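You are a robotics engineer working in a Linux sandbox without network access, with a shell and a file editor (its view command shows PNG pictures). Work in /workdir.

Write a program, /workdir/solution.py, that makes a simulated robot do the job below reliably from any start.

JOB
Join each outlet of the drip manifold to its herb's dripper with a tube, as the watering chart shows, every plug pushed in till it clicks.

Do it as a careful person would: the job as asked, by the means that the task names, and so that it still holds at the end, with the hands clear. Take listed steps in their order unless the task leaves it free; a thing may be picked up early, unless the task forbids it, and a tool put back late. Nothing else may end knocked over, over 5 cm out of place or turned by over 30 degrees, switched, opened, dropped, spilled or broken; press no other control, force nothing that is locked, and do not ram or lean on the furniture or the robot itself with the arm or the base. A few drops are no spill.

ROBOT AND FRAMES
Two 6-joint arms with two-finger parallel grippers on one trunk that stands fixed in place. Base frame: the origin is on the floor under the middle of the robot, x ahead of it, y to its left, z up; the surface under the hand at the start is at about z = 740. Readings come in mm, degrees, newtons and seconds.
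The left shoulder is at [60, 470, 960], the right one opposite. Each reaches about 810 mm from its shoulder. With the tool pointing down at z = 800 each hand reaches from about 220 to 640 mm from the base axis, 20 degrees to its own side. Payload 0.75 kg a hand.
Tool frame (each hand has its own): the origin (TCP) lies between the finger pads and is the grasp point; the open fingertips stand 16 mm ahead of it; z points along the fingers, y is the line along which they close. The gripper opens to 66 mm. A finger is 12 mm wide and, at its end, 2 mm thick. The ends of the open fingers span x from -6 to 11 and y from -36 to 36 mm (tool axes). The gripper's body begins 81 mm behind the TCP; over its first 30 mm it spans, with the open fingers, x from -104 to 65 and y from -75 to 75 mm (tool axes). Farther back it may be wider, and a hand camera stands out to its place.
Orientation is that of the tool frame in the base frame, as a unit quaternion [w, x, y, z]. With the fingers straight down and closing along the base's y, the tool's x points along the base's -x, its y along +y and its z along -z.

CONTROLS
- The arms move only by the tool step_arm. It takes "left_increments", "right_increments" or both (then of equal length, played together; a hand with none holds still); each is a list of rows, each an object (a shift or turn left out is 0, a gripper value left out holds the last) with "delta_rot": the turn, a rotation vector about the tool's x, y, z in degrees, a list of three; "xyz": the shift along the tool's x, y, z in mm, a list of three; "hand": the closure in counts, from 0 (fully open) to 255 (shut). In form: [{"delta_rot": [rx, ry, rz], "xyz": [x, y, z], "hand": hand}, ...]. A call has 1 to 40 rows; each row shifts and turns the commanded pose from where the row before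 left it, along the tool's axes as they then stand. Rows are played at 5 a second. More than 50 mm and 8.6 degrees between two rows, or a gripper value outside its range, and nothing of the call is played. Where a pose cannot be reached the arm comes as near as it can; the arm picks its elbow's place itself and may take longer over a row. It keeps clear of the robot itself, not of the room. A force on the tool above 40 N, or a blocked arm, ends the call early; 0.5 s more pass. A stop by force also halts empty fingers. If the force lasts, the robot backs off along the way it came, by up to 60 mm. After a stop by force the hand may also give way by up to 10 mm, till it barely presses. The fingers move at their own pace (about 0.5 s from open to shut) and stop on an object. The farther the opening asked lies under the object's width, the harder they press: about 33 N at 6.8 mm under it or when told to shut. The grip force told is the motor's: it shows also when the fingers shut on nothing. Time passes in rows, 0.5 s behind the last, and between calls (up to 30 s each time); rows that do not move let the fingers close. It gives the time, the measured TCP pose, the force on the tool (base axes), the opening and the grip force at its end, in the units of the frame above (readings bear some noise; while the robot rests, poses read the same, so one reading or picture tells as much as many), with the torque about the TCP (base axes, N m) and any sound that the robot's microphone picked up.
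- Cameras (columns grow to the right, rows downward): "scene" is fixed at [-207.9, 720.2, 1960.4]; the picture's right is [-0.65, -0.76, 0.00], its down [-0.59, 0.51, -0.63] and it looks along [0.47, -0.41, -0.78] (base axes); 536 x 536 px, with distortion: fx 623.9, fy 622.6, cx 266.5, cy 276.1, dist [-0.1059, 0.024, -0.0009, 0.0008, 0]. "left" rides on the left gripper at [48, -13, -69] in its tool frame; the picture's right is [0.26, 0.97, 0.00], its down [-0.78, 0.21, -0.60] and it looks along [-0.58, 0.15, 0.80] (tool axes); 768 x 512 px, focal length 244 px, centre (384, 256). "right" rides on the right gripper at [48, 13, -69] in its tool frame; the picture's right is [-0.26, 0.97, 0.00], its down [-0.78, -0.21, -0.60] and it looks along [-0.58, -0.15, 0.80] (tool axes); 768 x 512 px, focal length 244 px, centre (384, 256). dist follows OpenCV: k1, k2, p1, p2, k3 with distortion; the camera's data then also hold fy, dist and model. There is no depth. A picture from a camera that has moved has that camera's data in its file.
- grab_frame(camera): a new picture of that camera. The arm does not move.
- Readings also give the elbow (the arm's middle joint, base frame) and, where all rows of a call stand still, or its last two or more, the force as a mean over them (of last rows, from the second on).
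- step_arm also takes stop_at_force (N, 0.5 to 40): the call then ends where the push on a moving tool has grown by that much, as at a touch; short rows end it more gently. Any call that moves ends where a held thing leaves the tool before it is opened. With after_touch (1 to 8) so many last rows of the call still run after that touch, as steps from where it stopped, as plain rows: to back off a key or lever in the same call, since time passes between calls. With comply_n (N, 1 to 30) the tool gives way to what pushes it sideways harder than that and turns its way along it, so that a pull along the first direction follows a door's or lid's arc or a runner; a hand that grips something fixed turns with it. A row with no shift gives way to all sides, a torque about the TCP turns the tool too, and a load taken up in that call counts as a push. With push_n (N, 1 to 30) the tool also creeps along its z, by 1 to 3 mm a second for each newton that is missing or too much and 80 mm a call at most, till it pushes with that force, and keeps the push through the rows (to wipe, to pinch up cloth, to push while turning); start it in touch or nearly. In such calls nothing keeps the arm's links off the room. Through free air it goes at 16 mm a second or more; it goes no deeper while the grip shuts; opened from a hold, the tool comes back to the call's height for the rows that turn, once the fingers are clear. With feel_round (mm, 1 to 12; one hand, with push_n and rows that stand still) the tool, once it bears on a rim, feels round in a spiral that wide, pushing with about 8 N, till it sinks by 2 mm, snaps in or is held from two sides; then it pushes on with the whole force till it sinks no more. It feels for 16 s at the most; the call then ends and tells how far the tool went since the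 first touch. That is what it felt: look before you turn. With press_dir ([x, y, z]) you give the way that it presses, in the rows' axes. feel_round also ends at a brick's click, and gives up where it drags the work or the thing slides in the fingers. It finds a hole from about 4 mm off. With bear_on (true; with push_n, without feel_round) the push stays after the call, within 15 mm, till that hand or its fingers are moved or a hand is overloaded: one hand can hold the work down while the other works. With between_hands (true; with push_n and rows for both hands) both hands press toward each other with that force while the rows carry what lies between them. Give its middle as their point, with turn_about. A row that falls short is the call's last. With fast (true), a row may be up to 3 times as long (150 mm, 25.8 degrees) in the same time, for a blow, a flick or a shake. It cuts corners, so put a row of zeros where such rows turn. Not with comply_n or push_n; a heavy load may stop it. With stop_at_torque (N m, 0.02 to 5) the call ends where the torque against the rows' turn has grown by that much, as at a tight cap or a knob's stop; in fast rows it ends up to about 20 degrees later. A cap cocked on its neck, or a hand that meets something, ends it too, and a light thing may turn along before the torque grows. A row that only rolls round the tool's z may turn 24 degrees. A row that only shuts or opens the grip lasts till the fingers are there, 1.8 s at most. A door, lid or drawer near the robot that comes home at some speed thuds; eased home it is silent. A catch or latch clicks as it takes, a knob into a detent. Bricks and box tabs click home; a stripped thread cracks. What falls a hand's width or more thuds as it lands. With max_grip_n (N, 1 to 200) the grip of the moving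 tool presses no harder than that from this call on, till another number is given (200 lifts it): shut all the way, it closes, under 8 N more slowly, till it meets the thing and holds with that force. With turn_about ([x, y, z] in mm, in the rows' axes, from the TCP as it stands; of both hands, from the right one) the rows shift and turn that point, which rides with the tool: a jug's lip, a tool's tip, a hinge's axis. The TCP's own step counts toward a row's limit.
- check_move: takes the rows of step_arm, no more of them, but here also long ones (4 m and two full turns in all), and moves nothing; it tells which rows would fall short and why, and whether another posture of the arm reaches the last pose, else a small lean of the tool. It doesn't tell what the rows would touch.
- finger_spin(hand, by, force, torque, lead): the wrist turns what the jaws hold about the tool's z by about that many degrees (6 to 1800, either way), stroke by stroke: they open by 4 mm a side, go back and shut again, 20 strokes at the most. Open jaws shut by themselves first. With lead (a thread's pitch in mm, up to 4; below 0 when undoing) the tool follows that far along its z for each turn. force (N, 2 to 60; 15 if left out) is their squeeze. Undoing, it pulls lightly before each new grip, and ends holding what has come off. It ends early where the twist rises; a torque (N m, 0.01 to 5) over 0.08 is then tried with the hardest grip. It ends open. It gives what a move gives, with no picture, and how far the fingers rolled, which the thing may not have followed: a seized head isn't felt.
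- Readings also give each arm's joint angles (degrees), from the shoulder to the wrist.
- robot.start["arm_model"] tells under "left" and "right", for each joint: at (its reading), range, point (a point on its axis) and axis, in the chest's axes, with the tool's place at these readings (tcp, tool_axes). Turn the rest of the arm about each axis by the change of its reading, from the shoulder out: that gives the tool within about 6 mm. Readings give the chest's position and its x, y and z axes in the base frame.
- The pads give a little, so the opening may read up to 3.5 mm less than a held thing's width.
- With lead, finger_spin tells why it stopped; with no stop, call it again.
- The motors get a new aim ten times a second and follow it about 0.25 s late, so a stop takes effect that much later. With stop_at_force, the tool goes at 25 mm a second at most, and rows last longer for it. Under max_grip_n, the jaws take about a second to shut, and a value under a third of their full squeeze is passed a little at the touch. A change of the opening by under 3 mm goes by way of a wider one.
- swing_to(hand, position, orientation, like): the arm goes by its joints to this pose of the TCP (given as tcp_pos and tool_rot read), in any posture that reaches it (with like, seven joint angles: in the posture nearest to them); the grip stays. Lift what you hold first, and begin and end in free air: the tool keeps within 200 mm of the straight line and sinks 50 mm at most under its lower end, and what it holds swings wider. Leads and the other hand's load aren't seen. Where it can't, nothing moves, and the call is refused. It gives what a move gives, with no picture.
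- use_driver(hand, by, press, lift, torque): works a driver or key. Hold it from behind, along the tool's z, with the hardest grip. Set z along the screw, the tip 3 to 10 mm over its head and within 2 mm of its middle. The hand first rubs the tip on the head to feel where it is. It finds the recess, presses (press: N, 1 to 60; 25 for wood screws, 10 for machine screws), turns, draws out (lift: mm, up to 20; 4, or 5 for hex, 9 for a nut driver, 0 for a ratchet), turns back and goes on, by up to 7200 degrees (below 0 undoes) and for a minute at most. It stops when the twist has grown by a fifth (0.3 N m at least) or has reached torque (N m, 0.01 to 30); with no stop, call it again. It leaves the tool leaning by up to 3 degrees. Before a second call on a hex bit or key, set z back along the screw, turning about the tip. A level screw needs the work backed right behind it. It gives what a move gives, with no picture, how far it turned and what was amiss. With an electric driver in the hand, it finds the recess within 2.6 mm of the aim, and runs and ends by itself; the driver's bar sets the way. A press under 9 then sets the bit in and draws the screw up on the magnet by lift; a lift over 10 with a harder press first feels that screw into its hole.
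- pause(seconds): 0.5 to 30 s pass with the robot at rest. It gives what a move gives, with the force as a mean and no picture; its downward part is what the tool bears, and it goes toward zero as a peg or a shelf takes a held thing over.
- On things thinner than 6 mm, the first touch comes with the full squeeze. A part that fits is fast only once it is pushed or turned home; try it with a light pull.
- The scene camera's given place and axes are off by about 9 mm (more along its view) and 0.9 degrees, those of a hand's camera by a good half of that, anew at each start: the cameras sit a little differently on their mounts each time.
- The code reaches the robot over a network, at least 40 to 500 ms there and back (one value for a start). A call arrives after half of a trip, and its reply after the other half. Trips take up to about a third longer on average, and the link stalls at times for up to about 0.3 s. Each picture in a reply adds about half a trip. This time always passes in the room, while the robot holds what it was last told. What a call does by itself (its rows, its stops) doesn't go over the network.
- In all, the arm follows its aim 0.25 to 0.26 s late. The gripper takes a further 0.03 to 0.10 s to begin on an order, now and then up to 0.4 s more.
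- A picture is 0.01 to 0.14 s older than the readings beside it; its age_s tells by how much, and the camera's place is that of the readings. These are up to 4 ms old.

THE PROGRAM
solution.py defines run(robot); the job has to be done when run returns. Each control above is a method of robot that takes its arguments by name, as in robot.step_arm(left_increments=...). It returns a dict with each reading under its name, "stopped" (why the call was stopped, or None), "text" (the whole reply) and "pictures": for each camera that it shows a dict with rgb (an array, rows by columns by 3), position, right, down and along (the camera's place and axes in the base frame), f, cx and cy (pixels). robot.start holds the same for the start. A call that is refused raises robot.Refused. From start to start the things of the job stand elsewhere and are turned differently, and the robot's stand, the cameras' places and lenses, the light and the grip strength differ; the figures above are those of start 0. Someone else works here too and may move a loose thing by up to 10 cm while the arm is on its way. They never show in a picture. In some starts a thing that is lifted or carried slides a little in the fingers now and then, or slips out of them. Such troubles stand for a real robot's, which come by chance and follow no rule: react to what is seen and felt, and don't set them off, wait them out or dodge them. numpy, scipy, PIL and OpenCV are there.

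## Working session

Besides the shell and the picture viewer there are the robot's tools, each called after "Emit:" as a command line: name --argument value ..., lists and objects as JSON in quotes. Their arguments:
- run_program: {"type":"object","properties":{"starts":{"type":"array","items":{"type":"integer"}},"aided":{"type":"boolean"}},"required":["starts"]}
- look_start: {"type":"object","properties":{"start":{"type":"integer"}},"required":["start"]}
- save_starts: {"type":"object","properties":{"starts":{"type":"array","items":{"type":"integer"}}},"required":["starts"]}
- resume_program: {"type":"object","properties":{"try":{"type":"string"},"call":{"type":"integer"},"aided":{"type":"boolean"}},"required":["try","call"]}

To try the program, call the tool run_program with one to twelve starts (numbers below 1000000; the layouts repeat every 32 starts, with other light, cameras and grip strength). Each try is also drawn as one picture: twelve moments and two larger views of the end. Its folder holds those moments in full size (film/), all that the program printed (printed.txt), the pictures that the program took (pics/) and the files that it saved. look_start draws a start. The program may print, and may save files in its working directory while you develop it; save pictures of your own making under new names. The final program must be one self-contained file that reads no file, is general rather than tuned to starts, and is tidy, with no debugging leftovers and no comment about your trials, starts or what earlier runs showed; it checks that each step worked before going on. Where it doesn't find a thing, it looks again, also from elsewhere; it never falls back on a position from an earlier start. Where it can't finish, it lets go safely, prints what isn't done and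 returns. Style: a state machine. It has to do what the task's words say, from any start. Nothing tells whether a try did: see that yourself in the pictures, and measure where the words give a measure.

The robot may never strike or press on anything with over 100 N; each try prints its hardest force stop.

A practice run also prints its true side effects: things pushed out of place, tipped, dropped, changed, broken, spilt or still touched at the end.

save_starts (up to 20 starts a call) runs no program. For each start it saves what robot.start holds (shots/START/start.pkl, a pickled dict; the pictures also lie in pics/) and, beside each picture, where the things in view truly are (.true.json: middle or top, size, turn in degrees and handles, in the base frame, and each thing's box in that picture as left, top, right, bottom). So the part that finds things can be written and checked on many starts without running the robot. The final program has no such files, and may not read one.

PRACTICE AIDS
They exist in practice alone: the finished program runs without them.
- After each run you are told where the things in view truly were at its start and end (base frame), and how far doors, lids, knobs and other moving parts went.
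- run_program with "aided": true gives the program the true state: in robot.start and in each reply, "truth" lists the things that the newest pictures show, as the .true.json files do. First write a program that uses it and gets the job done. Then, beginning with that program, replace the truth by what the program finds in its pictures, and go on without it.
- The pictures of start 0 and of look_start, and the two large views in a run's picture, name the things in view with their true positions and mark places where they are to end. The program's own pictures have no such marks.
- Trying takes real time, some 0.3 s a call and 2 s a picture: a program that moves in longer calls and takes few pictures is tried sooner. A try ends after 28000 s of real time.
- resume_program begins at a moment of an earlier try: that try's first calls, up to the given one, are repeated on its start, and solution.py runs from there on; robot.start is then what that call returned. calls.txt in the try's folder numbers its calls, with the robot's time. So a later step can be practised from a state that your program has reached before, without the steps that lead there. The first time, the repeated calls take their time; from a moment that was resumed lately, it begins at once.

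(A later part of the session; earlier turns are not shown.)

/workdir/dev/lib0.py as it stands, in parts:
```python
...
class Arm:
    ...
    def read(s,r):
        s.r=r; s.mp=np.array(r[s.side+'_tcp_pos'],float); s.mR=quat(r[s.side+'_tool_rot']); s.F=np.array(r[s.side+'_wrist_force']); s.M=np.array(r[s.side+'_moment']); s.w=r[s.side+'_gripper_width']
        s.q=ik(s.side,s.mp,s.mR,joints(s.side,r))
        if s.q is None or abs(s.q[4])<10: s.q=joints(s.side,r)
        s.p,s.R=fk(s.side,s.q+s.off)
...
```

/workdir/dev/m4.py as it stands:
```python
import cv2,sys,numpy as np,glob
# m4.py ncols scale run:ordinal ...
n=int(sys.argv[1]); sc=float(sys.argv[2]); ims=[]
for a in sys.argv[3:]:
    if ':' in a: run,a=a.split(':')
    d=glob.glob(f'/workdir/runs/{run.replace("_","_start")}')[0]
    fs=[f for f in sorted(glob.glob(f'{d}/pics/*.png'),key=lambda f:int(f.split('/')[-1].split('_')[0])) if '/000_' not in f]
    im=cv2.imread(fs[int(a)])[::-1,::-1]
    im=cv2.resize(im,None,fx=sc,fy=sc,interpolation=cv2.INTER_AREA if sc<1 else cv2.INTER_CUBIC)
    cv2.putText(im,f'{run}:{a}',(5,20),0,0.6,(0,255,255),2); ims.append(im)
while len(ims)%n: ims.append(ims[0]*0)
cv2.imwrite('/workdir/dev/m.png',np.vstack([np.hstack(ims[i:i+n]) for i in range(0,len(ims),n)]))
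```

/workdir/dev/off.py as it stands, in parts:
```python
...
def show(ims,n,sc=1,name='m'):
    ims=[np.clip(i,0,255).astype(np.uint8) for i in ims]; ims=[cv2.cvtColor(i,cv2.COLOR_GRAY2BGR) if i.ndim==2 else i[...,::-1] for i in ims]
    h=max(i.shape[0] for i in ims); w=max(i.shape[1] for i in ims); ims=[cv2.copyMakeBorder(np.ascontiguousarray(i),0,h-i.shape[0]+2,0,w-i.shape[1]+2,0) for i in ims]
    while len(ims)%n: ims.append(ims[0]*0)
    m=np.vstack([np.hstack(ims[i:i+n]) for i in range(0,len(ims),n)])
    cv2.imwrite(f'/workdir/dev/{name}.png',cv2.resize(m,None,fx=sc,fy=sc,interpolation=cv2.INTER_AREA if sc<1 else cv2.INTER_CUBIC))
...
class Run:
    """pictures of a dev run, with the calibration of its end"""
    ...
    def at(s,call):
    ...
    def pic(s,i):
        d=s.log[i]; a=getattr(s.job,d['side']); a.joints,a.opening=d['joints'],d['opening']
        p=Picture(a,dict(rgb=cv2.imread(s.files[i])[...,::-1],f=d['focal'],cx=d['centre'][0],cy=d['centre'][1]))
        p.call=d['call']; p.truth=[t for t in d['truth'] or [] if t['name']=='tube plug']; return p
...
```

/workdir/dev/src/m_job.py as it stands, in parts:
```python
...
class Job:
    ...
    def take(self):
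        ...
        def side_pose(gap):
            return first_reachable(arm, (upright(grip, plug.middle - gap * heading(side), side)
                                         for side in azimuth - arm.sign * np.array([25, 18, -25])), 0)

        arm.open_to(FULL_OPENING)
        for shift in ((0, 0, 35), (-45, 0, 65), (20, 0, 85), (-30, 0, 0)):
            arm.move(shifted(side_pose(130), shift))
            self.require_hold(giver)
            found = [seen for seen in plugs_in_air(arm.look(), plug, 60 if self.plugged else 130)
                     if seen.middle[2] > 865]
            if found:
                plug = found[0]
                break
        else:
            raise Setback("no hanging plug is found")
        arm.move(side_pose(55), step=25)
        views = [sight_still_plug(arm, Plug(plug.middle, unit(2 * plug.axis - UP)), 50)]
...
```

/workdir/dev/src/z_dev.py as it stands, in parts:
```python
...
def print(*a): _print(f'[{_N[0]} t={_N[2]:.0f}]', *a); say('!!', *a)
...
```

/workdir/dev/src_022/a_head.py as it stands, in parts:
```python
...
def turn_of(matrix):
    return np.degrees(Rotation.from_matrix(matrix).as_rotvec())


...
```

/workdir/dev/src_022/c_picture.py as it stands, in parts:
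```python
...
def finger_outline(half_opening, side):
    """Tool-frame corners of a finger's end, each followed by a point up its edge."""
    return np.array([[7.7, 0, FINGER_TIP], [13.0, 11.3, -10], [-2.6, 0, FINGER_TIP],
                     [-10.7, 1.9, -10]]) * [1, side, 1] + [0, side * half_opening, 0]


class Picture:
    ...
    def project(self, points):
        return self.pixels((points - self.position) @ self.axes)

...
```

View /workdir/dev/m.png

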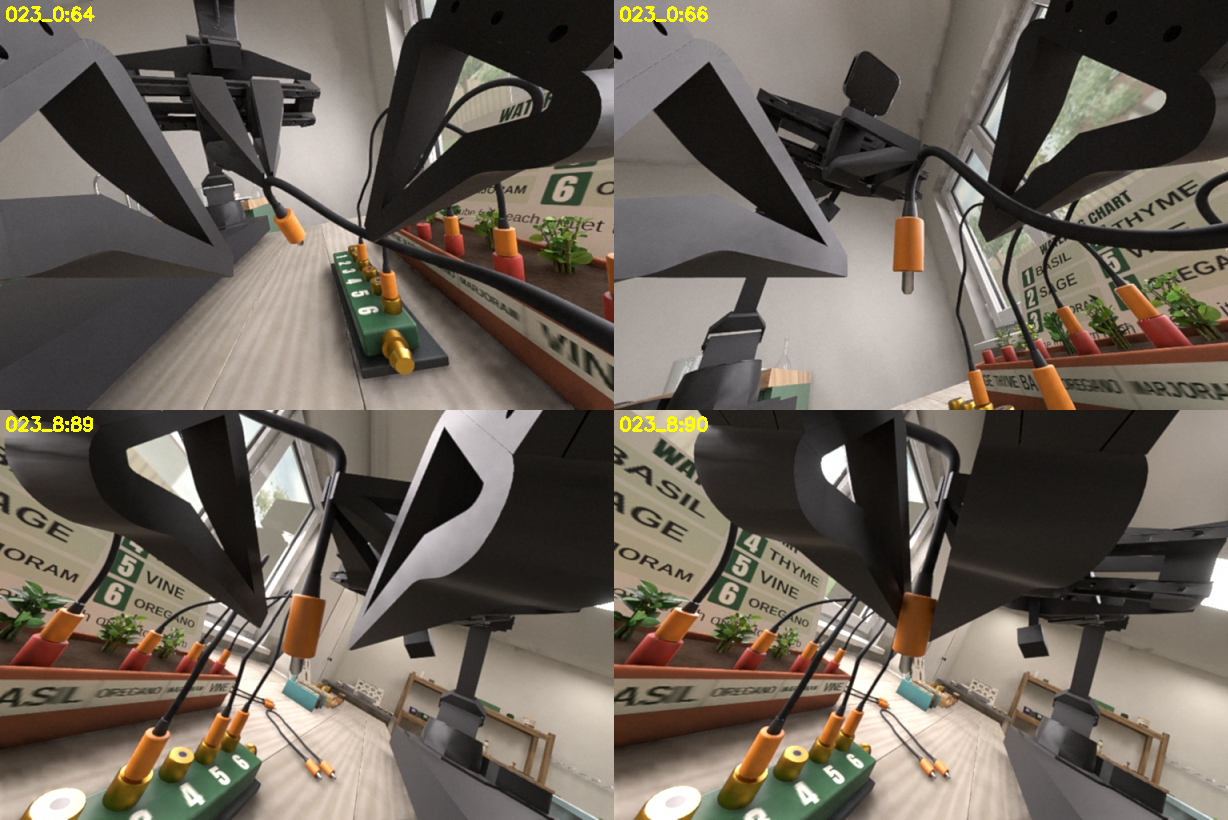

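```bash
cd /workdir/dev; grep -h -B2 "plug_in_hand" ../runs/023_start8/out.txt | grep -E "in_hand|w=" | sed -n '1,200p' | awk '/w=/{w=$1" "$3" "$NF} /in_hand/{print w,$0}' | sed 's/  */ /g' | awk 'NR>16' | cut -c1-110; cat > e.py <<'E'
exec(open('off.py').read())
R=Run('023_start8'); j=R.job
for a in (j.left,j.right): print(a.mount[0],a.offsets,a.tool_shift)
ims=[]
for i in (70,71,89,90):
    R.at(R.log[i]['call']); p=R.pic(i); print(i,p.arm.side,p.opening,[(t['centre'],t['tilt']) for t in p.truth if t['centre'][2]>835])
    im=p.rgb.copy()
    for side in (1,-1):
        for q in p.project(p.tool_position+finger_outline(p.opening/2,side)@p.tool_axes.T): cv2.circle(im,tuple(np.round(q).astype(int).tolist()),2,(0,255,255),-1)
    ims.append((im[130:380,270:520][::-1,::-1]/255)**.6*255)
show(ims,4,1.3)
E
python e.py
```

```text
233 r1 w=12.4 plug_in_hand [ 5.2 -0.4 9.3] pitch 49 q=0.75 exp [ 5.3 -0.2 8.3] pitch 50 q=0.67
239 r4 w=12.4 plug_in_hand [ 5.1 -0.5 9.8] pitch 50 q=0.72 exp [ 5.2 -0.4 9.3] pitch 49 q=0.75
239 r4 w=12.4 plug_in_hand [ 5.8 -0. 7.7] pitch 43 q=0.69 exp [ 5.1 -0.5 9.8] pitch 50 q=0.72
254 r6 w=12.4 plug_in_hand [ 5.7 -0.1 8. ] pitch 44 q=0.69 exp [ 5.8 -0. 7.7] pitch 43 q=0.69
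290 l1 w=11.6 plug_in_hand [ 4.7 4. 10.9] pitch 51 q=0.89 exp [6.7 0. 8.1] pitch 50 q=1.00
290 l1 w=11.6 plug_in_hand [ 4.6 4.1 11.6] pitch 51 q=0.86 exp [ 4.7 4. 10.9] pitch 51 q=0.89
294 l4 w=11.6 plug_in_hand [ 4.6 4.1 11.8] pitch 51 q=0.81 exp [ 4.6 4.1 11.6] pitch 51 q=0.86
317 l1 w=10.0 plug_in_hand [5.8 4.1 8.9] pitch 53 q=0.92 exp [6. 0. 7.6] pitch 50 q=1.00
335 l1 w=9.6 plug_in_hand [6.5 4. 6.8] pitch 51 q=0.94 exp [6.8 0. 6.9] pitch 50 q=1.00
353 l1 w=9.8 plug_in_hand [7.4 4.2 8. ] pitch 52 q=0.97 exp [7.6 0. 7.3] pitch 50 q=1.00
371 l1 w=9.6 plug_in_hand [8.2 4.2 7.6] pitch 51 q=0.92 exp [ 7.8 -0. 7.4] pitch 50 q=1.00
[ 49.91  -9.06 -59.66] [-1.76  0.03  0.14  4.12 -1.92 -0.13] [ 2.18 -1.65 -5.56]
[ 42.12  13.91 -67.93] [ 0.51  0.06 -0.12 -2.56  0.28 -0.69] [-0.3   0.57  0.06]
70 right 12.4 []
71 right 12.4 [([359.0, 65.0, 879.0], 18)]
89 left 44.0 []
90 left 10.0 []
```

View /workdir/dev/m.png

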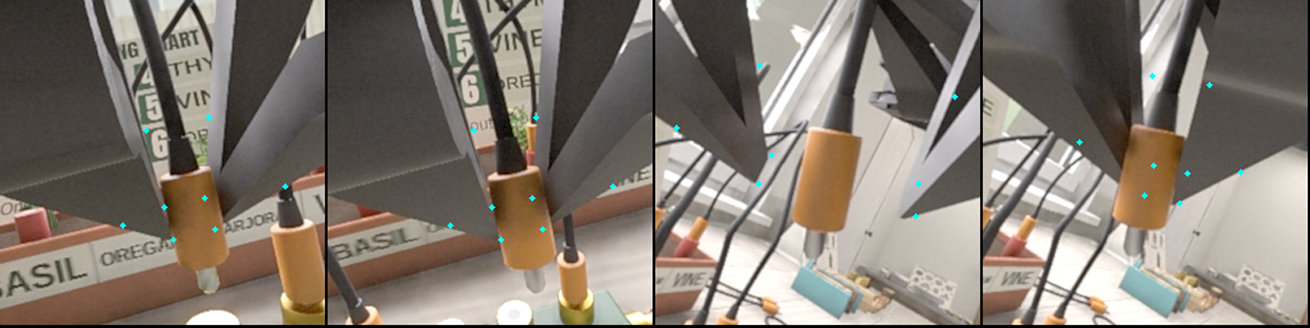

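```bash
cd /workdir/dev; cat > e.py <<'E'
exec(open('off.py').read())
np.set_printoptions(precision=1)
for d in sorted(glob.glob('/workdir/runs/023_*')):
    R=Run(d.split('/')[-1]); j=R.job
    print(d[-7:],*[f'{a.mount[0]-a.told_mount[0]} {turn_of(a.mount[1]@a.told_mount[1].T)} ts{a.tool_shift}' for a in (j.left,j.right)])
R=Run('023_start8'); ims=[]
P=[R.pic(i) for i in range(4) if R.log[i]['side']=='left']
b=np.max([p.rgb.max(2) for p in P],0); p=P[0]
for im in (P[0].rgb.copy(),np.dstack([b]*3)):
    for side in (1,-1):
        for q in p.project(p.tool_position+finger_outline(p.opening/2,side)@p.tool_axes.T): cv2.circle(im,tuple(np.round(q).astype(int).tolist()),2,(0,255,255),-1)
    ims.append(im[150:420,150:650][::-1,::-1])
show(ims,2,1.3)
E
python e.py; ls ../runs/023_start8/pics | head -8
```

```text
_start0 [-3.3  0.7 -2.9] [ 0.2  0.  -0.1] ts[ 0.2 -0.1 -0.4] [-8.  -2.9 -0.9] [ 0.1 -0.2 -0.6] ts[ 0.1 -0.2 -0.3]
_start1 [-2.1 -0.8 -9.2] [-0.4  0.   0.3] ts[0.2 1.3 0.5] [-2.1  2.8 -0.4] [-0.1 -0.5  0.1] ts[-0.3 -0.6  0.5]
start10 [ 1.7 -2.  -3.3] [ 0.2  0.  -0.1] ts[ 1.1  0.5 -0.6] [ 1.5 -0.7 -2. ] [-0.4 -0.2  0.6] ts[ 0.9  0.5 -2.6]
start11 [ 1.3  1.3 -6.9] [ 0.2  0.2 -0.1] ts[ 0.3 -1.  -0.3] [ 6.6 -6.6 -1.1] [ 0.2 -0.2 -0.3] ts[ 0.5  0.7 -0.3]
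start12 [-7.6  1.7  4.4] [-0.2 -0.1 -0.3] ts[ 0.7 -0.   0.1] [-13.5  -1.4   9.5] [ 0.1 -0.2  0.3] ts[ 0.1 -0.1 -0.2]
_start2 [-3.1  0.6 -0.5] [ 0.  -0.1  0.1] ts[-0.4 -0.1  0. ] [-0.3 -4.   5.3] [0.3 0.1 0.5] ts[-0.1 -0.1  0. ]
_start3 [ 2.1 -3.8 -2.3] [ 0.1 -0.2 -0.3] ts[-0.   3.8 -0. ] [1.7 1.8 0.2] [-0.3 -0.1  0.3] ts[ 0.2  0.1 -0.1]
_start5 [ 4.4  3.6 -1.9] [ 0.4  0.2 -0.4] ts[-0.1  0.1 -0.1] [ 7.8 -0.8 -4.7] [ 0.  -0.3  0. ] ts[ 0.5 -1.6 -0.1]
_start6 [-2.4  2.   7.8] [-0.1 -0.1 -0.2] ts[ 0.9  0.  -1.3] [-7.6 -2.3 10.8] [-0.4 -0.1 -0.3] ts[ 0.  -0.7 -0.7]
_start7 [1.2 1.4 2.9] [-0.  -0.6 -0.2] ts[ 0.3 -1.6 -0.3] [-3.3  2.7 -6.8] [-0.  -0.1  0.3] ts[ 0.3 -0.5 -0.3]
_start8 [0.6 3.3 9.4] [ 0.  -0.1  1.3] ts[ 2.2 -1.6 -5.6] [-4.4  1.7  1.9] [-0.3 -0.3 -0.1] ts[-0.3  0.6  0.1]
_start9 [ 1.8 -0.9 -5.6] [ 0.6 -0.1  0. ] ts[-1.4  5.1  0.4] [-1.6  2.  -4.8] [-0.1  0.1  0. ] ts[ 0.7 -0.1 -0.3]
000_left.json
000_left.png
000_right.json
000_right.png
000_scene.json
000_scene.png
003_right.json
003_right.png
```

View /workdir/dev/m.png

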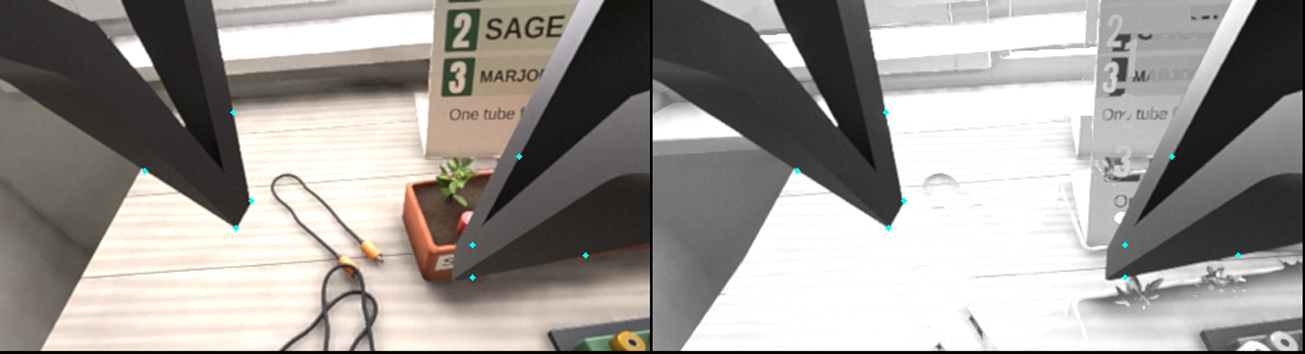

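```bash
cd /workdir/dev; cat > tk.py <<'E'
import sys,re,glob
# compact TAKE log: tk.py run_start from to
L=open(glob.glob('/workdir/runs/'+sys.argv[1].replace('_','_start'))[0]+'/out.txt').read().split('\n')
a,b=map(int,sys.argv[2:4]); c=0; out=''
for l in L:
    m=re.match(r'(\d+) ',l)
    if m: c=int(m[1])
    if a<=c<=b:
        l=re.sub(r' +',' ',l).replace('[ ','[').replace(' ]',']')
        if 'PIC' in l: out+='\n'+l.replace(', ',' ')
        elif 'plugs_in_air' in l: out+=' ->'+re.sub(r'\.\d*(?=[ \]])','',l.split('air')[1].split(';')[0].split('exp')[0])
        elif 'plug_in_hand' in l: out+=' ->'+l.split('exp')[0][13:]
        elif l.startswith('=='): out+=' |'+l.split()[1]
        elif l.startswith('!!'): out+=' '+l
        elif re.match(r'\d+ t=\d+ [lr]',l) and len(sys.argv)>4: out+=' {'+re.sub(r'F=\[.*?\] ','',l.split(' ',2)[2])[:50]+'}'
print(out)
E
python tk.py 023_1 215 246 m; python tk.py 023_2 335 396; python tk.py 023_6 66 92; python tk.py 023_9 135 190; python tk.py 023_10 318 352 m;  python tk.py 023_11 40 58
```

```text
 {l6 [421 105 828] w=12.4} {l1 [421 105 828] w=12.4} {l5 [421 108 808] w=12.4 the left tool went since t} {l1 [422 107 810] w=27.4} {l5 [382 116 819] w=27.4} {l2 [324 127 859] w=27.4} |CHOOSE |FETCH {l1 [324 129 859] w=66.0} {l13 [382 412 999] w=66.0}
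223 PIC 60 left {l3 [492 413 999] w=66.0}
225 PIC 61 left {l6 [459 529 851] w=66.0}
227 PIC 62 left {l2 [459 531 785] w=66.0}
229 PIC 63 left {l1 [458 531 783] w=23.7} {l1 [458 532 770] w=23.7} {l8 [458 532 756] w=23.7 stopped in row 7 (left han} {l1 [458 532 756] w=3.9} {l17 [330 535 1173] w=3.9} |PRESENT {l20 [296 -14 1186] w=3.9} |TAKE {r1 [338 -252 1037] w=65.5} {r15 [374 -169 1011] w=65.5}
238 PIC 64 right (291 10 1143 40) (274 5 1149 56) ->  {r2 [329 -167 1042] w=65.5}
240 PIC 65 right (291 10 1143 40) (274 5 1149 56) ->  {r2 [398 -170 1063] w=65.5}
242 PIC 66 right (291 10 1143 40) (274 5 1149 56) ->  {r3 [342 -166 978] w=65.5}
244 PIC 67 right (291 9 1143 40) (274 5 1149 56) ->  !! TAKE: no hanging plug is found |RECOVER {r1 [342 -166 978] w=65.5}

336 PIC 97 right |PRESENT |TAKE
345 PIC 98 left (357 30 944 20) (271 -15 1155 63) -> [354 18 939] [-33 2 -94] q=0.97
347 PIC 99 left (357 31 943 20) (271 -14 1155 63) -> [356 28 943] [-31 20 -93] q=0.97
349 PIC 100 left (358 31 944 20) (271 -14 1155 62) -> [356 27 943] [-31 24 -92] q=1.00
351 PIC 101 left (373 9 947 19) (272 -14 1154 60) -> [373 6 946] [-16 34 -93] q=0.94
354 PIC 102 left (355 18 946 21) (272 -14 1154 61) -> [354 18 946] [-25 34 -91] q=0.89
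356 PIC 103 left (360 9 946 18) (272 -13 1154 62) -> [360 7 946] [-28 20 -94] q=0.92
358 PIC 104 left (369 14 947 18) (272 -13 1154 62) -> [368 11 947] [-31 16 -94] q=0.86
360 PIC 105 left (380 27 945 19) (272 -13 1155 62) -> [379 26 945] [-32 9 -94] q=0.69 !! TAKE: the plug does not come between the fingers |RECOVER |PRESENT |TAKE
367 PIC 106 left (343 78 919 28) (273 -16 1153 63) -> [339 74 916] [-39 23 -89] q=0.89
369 PIC 107 left (354 32 916 22) (274 -16 1152 63) -> [353 30 916] [-36 20 -91] q=0.94
371 PIC 108 left (356 27 917 21) (274 -16 1152 63) -> 
373 PIC 109 left (357 25 917 21) (274 -17 1152 62) ->  !! TAKE: the hanging plug is not seen |RECOVER |PRESENT |TAKE
381 PIC 110 left (357 23 920 21) (273 -18 1155 62) -> [354 4 912] [-35 10 -93] q=0.92
383 PIC 111 left (357 16 919 21) (273 -18 1155 62) -> [356 14 918] [-32 25 -91] q=0.97
385 PIC 112 left (359 12 920 21) (273 -18 1155 62) -> [358 10 920] [-32 23 -92] q=1.00
387 PIC 113 left (359 11 920 20) (273 -18 1155 61) -> [358 8 920] [-32 21 -92] q=0.97
389 PIC 114 left (373 -13 932 19) (274 -18 1154 59) -> [372 -13 932] [-15 34 -93] q=0.97
392 PIC 115 left (368 -51 942 20) (275 -18 1153 56) -> 
394 PIC 116 left (362 -69 944 13) (275 -18 1153 56) ->  !! TAKE: the hanging plug is not seen |RECOVER
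 |PRESENT |TAKE
72 PIC 26 right (372 5 896 41) -> 
74 PIC 27 right (372 5 896 41) -> 
76 PIC 28 right (372 5 896 41) -> 
78 PIC 29 right (372 5 895 41) ->  !! TAKE: no hanging plug is found |RECOVER |PRESENT |TAKE
85 PIC 30 right (374 7 898 41) -> 
87 PIC 31 right (374 7 898 41) -> [377 56 871] [53 8 -85] q=0 
89 PIC 32 right (374 7 898 41) -> 
91 PIC 33 right (374 7 897 41) -> [369 23 900] [61 11 -78] q=0 

136 PIC 56 right (347 -42 972 12) (265 16 1136 46) -> [350 -37 972] [-18 -6 -98] q=0.81
138 PIC 57 right (346 -42 972 12) (265 16 1136 46) -> [350 -36 972] [-21 -11 -97] q=0.86
140 PIC 58 right (346 -42 972 12) (265 16 1136 46) -> [352 -41 972] [-24 2 -97] q=0.81
143 PIC 59 right (358 -51 960 13) (265 16 1136 46) -> [363 -52 961] [-22 6 -97] q=0.64
145 PIC 60 right (356 -76 959 17) (265 16 1136 47) -> [361 -77 959] [-27 15 -95] q=0.61
147 PIC 61 right (335 7 956 24) (265 15 1136 46) -> 
149 PIC 62 right (344 -37 946 13) (265 15 1136 46) ->  !! TAKE: the hanging plug is not seen |RECOVER |PRESENT |TAKE
157 PIC 63 right (348 -39 952 12) (269 17 1142 46) -> [351 -29 949] [-17 -11 -98] q=0.83
159 PIC 64 right (349 -38 953 12) (269 17 1142 45) -> [352 -35 953] [-21 -6 -98] q=0.94
161 PIC 65 right (349 -38 953 12) (269 17 1143 45) -> [352 -34 953] [-19 -8 -98] q=0.92
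163 PIC 66 right (349 -38 954 12) (269 17 1144 45) -> [355 -36 954] [-25 0 -97] q=0.81
166 PIC 67 right (362 -45 946 12) (269 17 1144 45) -> [367 -46 947] [-22 6 -97] q=0.64
168 PIC 68 right (360 -67 946 18) (269 17 1145 46) -> [365 -69 946] [-27 15 -95] q=0.67
170 PIC 69 right (351 -57 946 9) (269 17 1145 45) -> [357 -57 947] [-17 2 -99] q=0.89
172 PIC 70 right (346 -38 947 12) (269 17 1146 45) -> [352 -37 947] [-24 0 -97] q=0.92 !! TAKE: the plug does not come between the fingers |RECOVER |PRESENT |TAKE
179 PIC 71 right (343 -35 946 12) (267 19 1145 46) -> [339 12 927] [-18 15 -97] q=0.92
181 PIC 72 right (343 -34 946 12) (267 19 1145 46) -> 
183 PIC 73 right (343 -34 946 12) (267 19 1145 46) -> [347 -32 946] [-20 2 -98] q=0.97
185 PIC 74 right (343 -34 946 12) (267 20 1145 46) -> 
187 PIC 75 right (343 -34 946 12) (266 20 1145 46) ->  !! TAKE: the hanging plug is not seen |RECOVER
 {r3 [490 -254 994] w=65.5}
319 PIC 92 right {r6 [359 -244 845] w=65.5}
321 PIC 93 right {r2 [360 -242 781] w=65.5}
323 PIC 94 right {r1 [360 -242 780] w=24.2} {r2 [361 -243 767] w=24.2} {r8 [361 -244 755] w=24.2 stopped in row 7 (right h} {r1 [361 -244 755] w=3.9} {r16 [333 -247 1168] w=3.9} |PRESENT {r9 [305 1 1192] w=3.9 heard: thud} |TAKE {l1 [348 350 1029] w=65.5} {l15 [371 160 1006] w=65.5}
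332 PIC 95 left (282 -9 1146 37) (282 -26 1152 51) ->  {l2 [329 160 1039] w=65.5}
334 PIC 96 left (282 -8 1146 36) (282 -26 1152 51) ->  {l2 [392 160 1055] w=65.5}
336 PIC 97 left (282 -8 1146 36) (282 -26 1152 51) ->  {l3 [342 162 972] w=65.5}
338 PIC 98 left (282 -8 1146 36) (282 -26 1152 51) ->  !! TAKE: no hanging plug is found |RECOVER {l1 [341 162 971] w=65.5} {l18 [347 347 1030] w=65.5} |PRESENT {r1 [309 1 1194] w=3.9} |TAKE {l1 [348 348 1030] w=65.5} {l15 [375 161 1008] w=65.5}
345 PIC 99 left (287 -9 1145 35) (286 -27 1152 50) -> [397 -71 955] [5 -47 -88] q=0  {l8 [397 -24 954] w=65.5}
347 PIC 100 left (287 -9 1146 35) (286 -27 1152 50) -> 
349 PIC 101 left (287 -10 1146 35) (286 -27 1152 50) ->  !! TAKE: the hanging plug is not seen |RECOVER {l1 [398 -25 954] w=65.5}
 |TAKE
43 PIC 16 right (272 17 1135 48) (353 -44 969 12) -> [353 -43 971] [-10 4 -99] q=0.92
45 PIC 17 right (272 17 1136 48) (353 -44 970 12) -> [353 -39 970] [-10 4 -99] q=0.92
47 PIC 18 right (272 17 1136 48) (353 -44 970 12) -> [351 -36 969] [-14 -2 -99] q=0.81
49 PIC 19 right (272 17 1136 48) (353 -44 970 12) -> [354 -44 971] [-14 15 -98] q=0.86
52 PIC 20 right (272 17 1136 48) (360 -47 967 14) -> [359 -45 969] [-19 16 -97] q=0.89
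54 PIC 21 right (272 17 1136 48) (361 -47 968 10) -> [362 -48 969] [-9 12 -99] q=0.94
56 PIC 22 right (272 17 1136 48) (355 -44 969 11) -> [357 -43 970] [-13 10 -99] q=0.92
58 PIC 23 right (272 17 1136 48) (355 -43 968 12) -> [355 -42 969] [-17 13 -98] q=0.92 !! TAKE: the plug does not come between the fingers |RECOVER
```

```bash
cd /workdir/dev; python m4.py 3 0.55 023_1:63 023_10:94 023_2:101 023_9:59 023_6:27 023_11:20
```

```text
(no output)
```

View /workdir/dev/m.png

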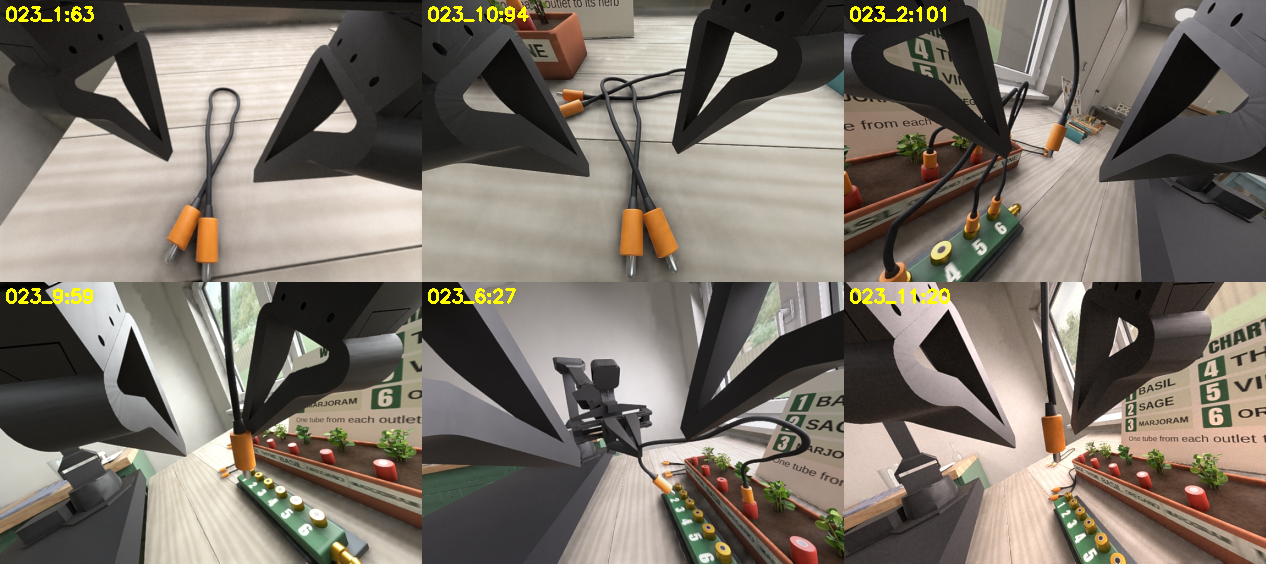

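```bash
cd /workdir/dev/src; wc -l *.py; cat a_head.py b_arm.py
```

```text
   78 a_head.py
  229 b_arm.py
  136 c_picture.py
  173 d_sockets.py
  270 e_plugs.py
  106 f_chart.py
  107 g_tubes.py
   71 h_rows.py
  534 m_job.py
   91 z_dev.py
 1795 total
"""Joins each outlet of the drip manifold to its herb's dripper, as the chart shows.

The hands share the work on a tube. The holder picks it up just behind one plug and lets the
other plug hang; the inserter takes that plug in the air and pushes it into the dripper, then
takes the first plug from the holder and pushes it into the outlet.

Lengths are in mm, angles in degrees, forces in newtons; places are in the base frame.
"""
from dataclasses import dataclass, field
from enum import Enum, auto
from itertools import combinations, product
from operator import itemgetter

import cv2
import numpy as np
from scipy.optimize import least_squares, linear_sum_assignment, minimize
from scipy.spatial.transform import Rotation

TABLE_Z = 740.0
UP = np.array([0.0, 0.0, 1.0])


class Setback(Exception):
    """A step did not have the result that it should have had."""


# ---------------------------------------------------------------------------------- geometry

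def unit(vector):
    vector = np.asarray(vector, float)
    return vector / np.linalg.norm(vector, axis=-1, keepdims=True)


def norm(vector):
    return float(np.linalg.norm(vector))


def turn(rotation_vector):
    return cv2.Rodrigues(np.radians(np.asarray(rotation_vector, float)))[0]


def turn_of(matrix):
    return np.degrees(Rotation.from_matrix(matrix).as_rotvec())


def about_y(angle):
    c, s = np.cos(np.radians(angle)), np.sin(np.radians(angle))
    return np.array([[c, 0, s], [0, 1, 0], [-s, 0, c]])


def about_z(angle):
    c, s = np.cos(np.radians(angle)), np.sin(np.radians(angle))
    return np.array([[c, -s, 0], [s, c, 0], [0, 0, 1]])


def heading(azimuth):
    return about_z(azimuth)[:, 0]


def azimuth_of(vector):
    return float(np.degrees(np.arctan2(vector[1], vector[0])))


def angle_between(a, b):
    return float(np.degrees(np.arccos(np.clip(unit(a) @ unit(b), -1, 1))))


def aligning(a, b):
    """The smallest rotation that takes direction a to direction b."""
    axis = np.cross(a, b)
    return turn(axis / max(norm(axis), 1e-9) * angle_between(a, b))


def pointing(azimuth, pitch):
    """Tool axes: the fingers are raised by pitch from straight down, the camera below them."""
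    return about_z(azimuth) @ about_y(-pitch) @ np.diag([-1.0, 1.0, -1.0])


# -------------------------------------------------------------------------------------- arms

UPPER_ARM, ELBOW_OFFSET, FOREARM, HAND = 305.9, 11.31, 300.0, 199.8
JOINT_LOW = np.array([-170, -100, 5, -170, -100, -170.0])
JOINT_HIGH = np.array([170, 67, 170, 170, 121, 170.0])
DEAD_BAND = np.array([0.3, 0.6, 0.5, 0.15, 0.15, 0.15])
FINGER_TIP, PAD_MIDDLE, FULL_OPENING = 16.0, 2.5, 66.0
LEAST_WRIST_BEND = 12.0
TUBE_OPENING, PLUG_OPENING = (1.2, 6.0), (10.0, 15.5)


class Arm:
    """One arm with its hand and camera.

    joints is what the motors read, offsets what they are off by, and aim what they were last
    told; position and axes are the best knowledge of the true tool pose. load is the pose, in
    the tool frame, of the plug that is held: by itself (by_plug) or by the tube behind it.
    """

    def __init__(self, robot, side):
        self.robot, self.side, self.partner = robot, side, None
        self.sign = 1 if side == "left" else -1
        self.shoulder = np.array([60.0, 470.0 * self.sign, 960.0])
        self.offsets = np.zeros(6)
        self.tool_shift = np.zeros(3)
        self.colour_gains = np.ones(3, np.float32)
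        self.load, self.by_plug = None, False
        position, axes = self.take_readings(robot.start)
        self.aim = self.joints.copy()
        camera = robot.start["pictures"][side]
        self.told_mount = (axes.T @ (np.array(camera["position"]) - position),
                           axes.T @ camera_axes(camera))
        self.mount = self.told_mount

    def forward(self, joints):
        waist = about_z(joints[0])
        forearm = waist @ about_y(joints[1] + joints[2])
        axes = forearm @ about_z(joints[3]) @ about_y(joints[4]) @ about_z(joints[5])
        elbow = self.shoulder + UPPER_ARM * (waist @ about_y(joints[1] + ELBOW_OFFSET))[:, 2]
        return elbow + FOREARM * forearm[:, 2] + HAND * axes[:, 2], axes

    def true_pose(self, joints):
        position, axes = self.forward(joints + self.offsets)
        return position + axes @ self.tool_shift, axes

    def solutions(self, position, axes):
        """The joint readings at which the tool truly has this pose."""
        wrist = position - axes @ (self.tool_shift + [0, 0, HAND]) - self.shoulder
        span = norm(wrist)
        if not 150 < span < UPPER_ARM + FOREARM - 4:
            return []
        lean = np.degrees(np.arctan2(np.hypot(wrist[0], wrist[1]), wrist[2]))
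        upper, fore = (np.degrees(np.arccos((a * a + span * span - b * b) / (2 * a * span)))
                       for a, b in ((UPPER_ARM, FOREARM), (FOREARM, UPPER_ARM)))
        arm = [azimuth_of(wrist), lean - upper - ELBOW_OFFSET, upper + fore + ELBOW_OFFSET]
        rest = (about_z(arm[0]) @ about_y(lean + fore)).T @ axes
        roll, twist = azimuth_of(rest[:, 2]), azimuth_of([-rest[2, 0], rest[2, 1]])
        bend = np.degrees(np.arccos(np.clip(rest[2, 2], -1, 1)))
        choices = [np.array(arm + wrist_joints) - self.offsets for wrist_joints in
                   ([roll, bend, twist], [roll % 360 - 180, -bend, twist % 360 - 180])]
        return [joints for joints in choices if (joints > JOINT_LOW).all() and (joints < JOINT_HIGH).all()]

    def reaches(self, position, axes, least_bend=LEAST_WRIST_BEND):
        return any(abs(joints[4]) >= least_bend for joints in self.solutions(position, axes))

    def route(self, start, position, axes):
        """Joint readings along a nearly straight way from those at start to this pose."""
        first_position, first_axes = self.true_pose(start)
        shift, spin = position - first_position, turn_of(axes @ first_axes.T)
        count = int(max(norm(shift) / 70, norm(spin) / 20)) + 1
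        ways = [(0, [start])]
        for share in np.arange(1, count + 1) / count:
            choices = self.solutions(first_position + share * shift, turn(share * spin) @ first_axes)
            ways = [min(((cost + norm(joints - way[-1]) ** 2, way + [joints]) for cost, way in ways),
                        key=itemgetter(0)) for joints in choices] or ways
        way = min(ways, key=lambda way: way[0] + 0.3 * way[1][-1][3] ** 2)[1]
        if not choices or (count == 1 and abs(way[1][4] - start[4]) > 50):
            raise Setback(f"the {self.side} arm has no way to {np.round(position)}")
        return way[1:]

    def jacobian(self, joints):
        """Shift and turn of the tool for a degree of each joint."""
        position, axes = self.forward(joints)
        columns = []
        for step in 0.01 * np.eye(6):
            moved, turned = self.forward(joints + step)
            spin = turned @ axes.T
            columns.append(np.r_[moved - position,
                                 np.degrees([spin[2, 1], spin[0, 2], spin[1, 0]])])
        return np.array(columns).T / 0.01

    def _matched(self, joints, position, axes):
        """The coarse joint readings, trimmed to agree with the finer pose reading."""
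        model_position, model_axes = self.forward(joints)
        miss = np.r_[position - model_position, turn_of(axes @ model_axes.T)]
        weight = np.array([5, 5, 5, 12, 12, 12.0])
        system = np.vstack([self.jacobian(joints) * weight[:, None], 3 * np.eye(6)])
        return joints + np.linalg.lstsq(system, np.r_[miss * weight, np.zeros(6)], rcond=None)[0]

    def take_readings(self, reply):
        w, x, y, z = reply[self.side + "_tool_rot"]
        axes = Rotation.from_quat([x, y, z, w]).as_matrix()
        position = np.array(reply[self.side + "_tcp_pos"], float)
        joints = np.delete(np.array(reply[self.side + "_joint angles"], float), 2)
        joints *= [self.sign * -1, 1, 1, self.sign * -1, 1, self.sign * -1]
        self.joints = self._matched(joints, position, axes)
        self.opening = float(reply[self.side + "_gripper_width"])
        return position, axes

    @property
    def position(self):
        return self.true_pose(self.joints)[0]

    @property
    def axes(self):
        return self.true_pose(self.joints)[1]

    @property
    def pose(self):
        return self.true_pose(self.joints)

    def look(self):
        camera = self.robot.grab_frame(camera=self.side)["pictures"][self.side]
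        axes = camera_axes(camera) @ self.told_mount[1].T
        position = np.array(camera["position"]) - axes @ self.told_mount[0]
        self.joints = self._matched(self.joints, position, axes)
        return Picture(self, camera)

    def rows_through(self, way):
        poses = [self.forward(joints) for joints in way]
        return [{"xyz": (axes.T @ (next_position - position)).tolist(),
                 "delta_rot": turn_of(axes.T @ next_axes).tolist()}
                for (position, axes), (next_position, next_axes) in zip(poses, poses[1:])]

    def row_counts(self, way, step):
        """How many rows it takes to get to each point of the way."""
        counts, pieces = [0], 4
        for start, goal in zip(way, way[1:]):
            sizes = [max(norm(row["xyz"]) / step, norm(row["delta_rot"]) / 6.5)
                     for row in self.rows_through(np.linspace(start, goal, pieces + 1))]
            counts.append(counts[-1] + max(pieces * max(sizes), np.abs(goal - start).max() / 10, 0.01))
        return counts

    def review_aim(self, before):
        """Draws the aim toward where it must lie for friction to leave the joints as they are."""
        moved = self.joints - before
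        likely = np.where(np.abs(moved) > 0.3, self.joints + DEAD_BAND * np.sign(moved),
                          np.clip(self.aim, self.joints - DEAD_BAND, self.joints + DEAD_BAND))
        self.aim = likely if np.abs(likely - self.aim).max() > 3 else 0.6 * likely + 0.4 * self.aim

    def move(self, *poses, **options):
        return travel(*({self: pose} for pose in poses), **options)

    def settle(self, position, axes, tolerance, step=15):
        """Moves to a pose and makes up for what friction leaves over."""
        for _ in range(4):
            self.move((position, axes), step=step)
            miss = self.position - position
            if norm(miss * [1, 1, 0.6]) < tolerance:
                break

    def poise(self, direction):
        """Leads each joint only as a push in this direction needs it, so that the push goes straight."""
        rates = np.linalg.lstsq(self.jacobian(self.joints), np.r_[direction, 0, 0, 0], rcond=1e-3)[0]
        way = [self.aim, self.joints + DEAD_BAND * np.clip(rates / 0.03, -1, 1)]
        self.aim = way[1]
        play({self: self.rows_through(way)})

    def open_to(self, opening):
        self.load = None
        play({self: [{"hand": round(255 * (1 - opening / FULL_OPENING))}]})

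    def rest(self, seconds):
        reply = self.robot.pause(seconds=seconds)
        self.take_readings(reply)
        self.partner.take_readings(reply)

    @property
    def holds(self):
        """Whether the fingers are still as far apart as the load needs."""
        low, high = PLUG_OPENING if self.by_plug else TUBE_OPENING
        return self.load is not None and low < self.opening < high


def play(rows, **options):
    """Plays rows on one or both arms; a stop leaves the aims where the arms are."""
    first_arm = next(iter(rows))
    for first in range(0, max(map(len, rows.values())), 40):
        reply = first_arm.robot.step_arm(**{arm.side + "_increments": own[first:first + 40]
                                            for arm, own in rows.items()}, **options)
        first_arm.take_readings(reply)
        first_arm.partner.take_readings(reply)
        if reply["stopped"]:
            for arm in rows:
                arm.aim = arm.joints.copy()
            break
    return reply


def travel(*legs, step=40, **options):
    """Moves through the legs, each of which gives a tool pose for the arms that move in it."""
    arms = {arm for leg in legs for arm in leg}
    aims = {arm: arm.aim for arm in arms}
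    goals = {arm: arm.joints for arm in arms}
    rows, before = {arm: [] for arm in arms}, {}
    for leg in legs:
        ways = {arm: [aims[arm]] for arm in arms}
        for arm, pose in leg.items():
            for joints in arm.route(goals[arm], *pose):
                before[arm], goals[arm], change = goals[arm], joints, joints - goals[arm]
                aims[arm] = np.where(np.abs(change) > 0.1, joints + DEAD_BAND * np.sign(change), aims[arm])
                ways[arm].append(aims[arm])
        counts = {arm: arm.row_counts(ways[arm], step) for arm in arms}
        total = int(max(own[-1] for own in counts.values())) + 1
        for arm in arms:
            moments = np.linspace(0, counts[arm][-1], total + 1)
            rows[arm] += arm.rows_through(np.transpose([np.interp(moments, counts[arm], joint)
                                                        for joint in np.transpose(ways[arm])]))
    for arm in arms:
        arm.aim = aims[arm]
    reply = play(rows, **options)
    if reply["stopped"] and "stop_at_force" not in options:
        raise Setback(f"a move was stopped: {reply['stopped']}")
    if not reply["stopped"]:
        for arm in arms:
            arm.review_aim(before[arm])
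    return reply
```

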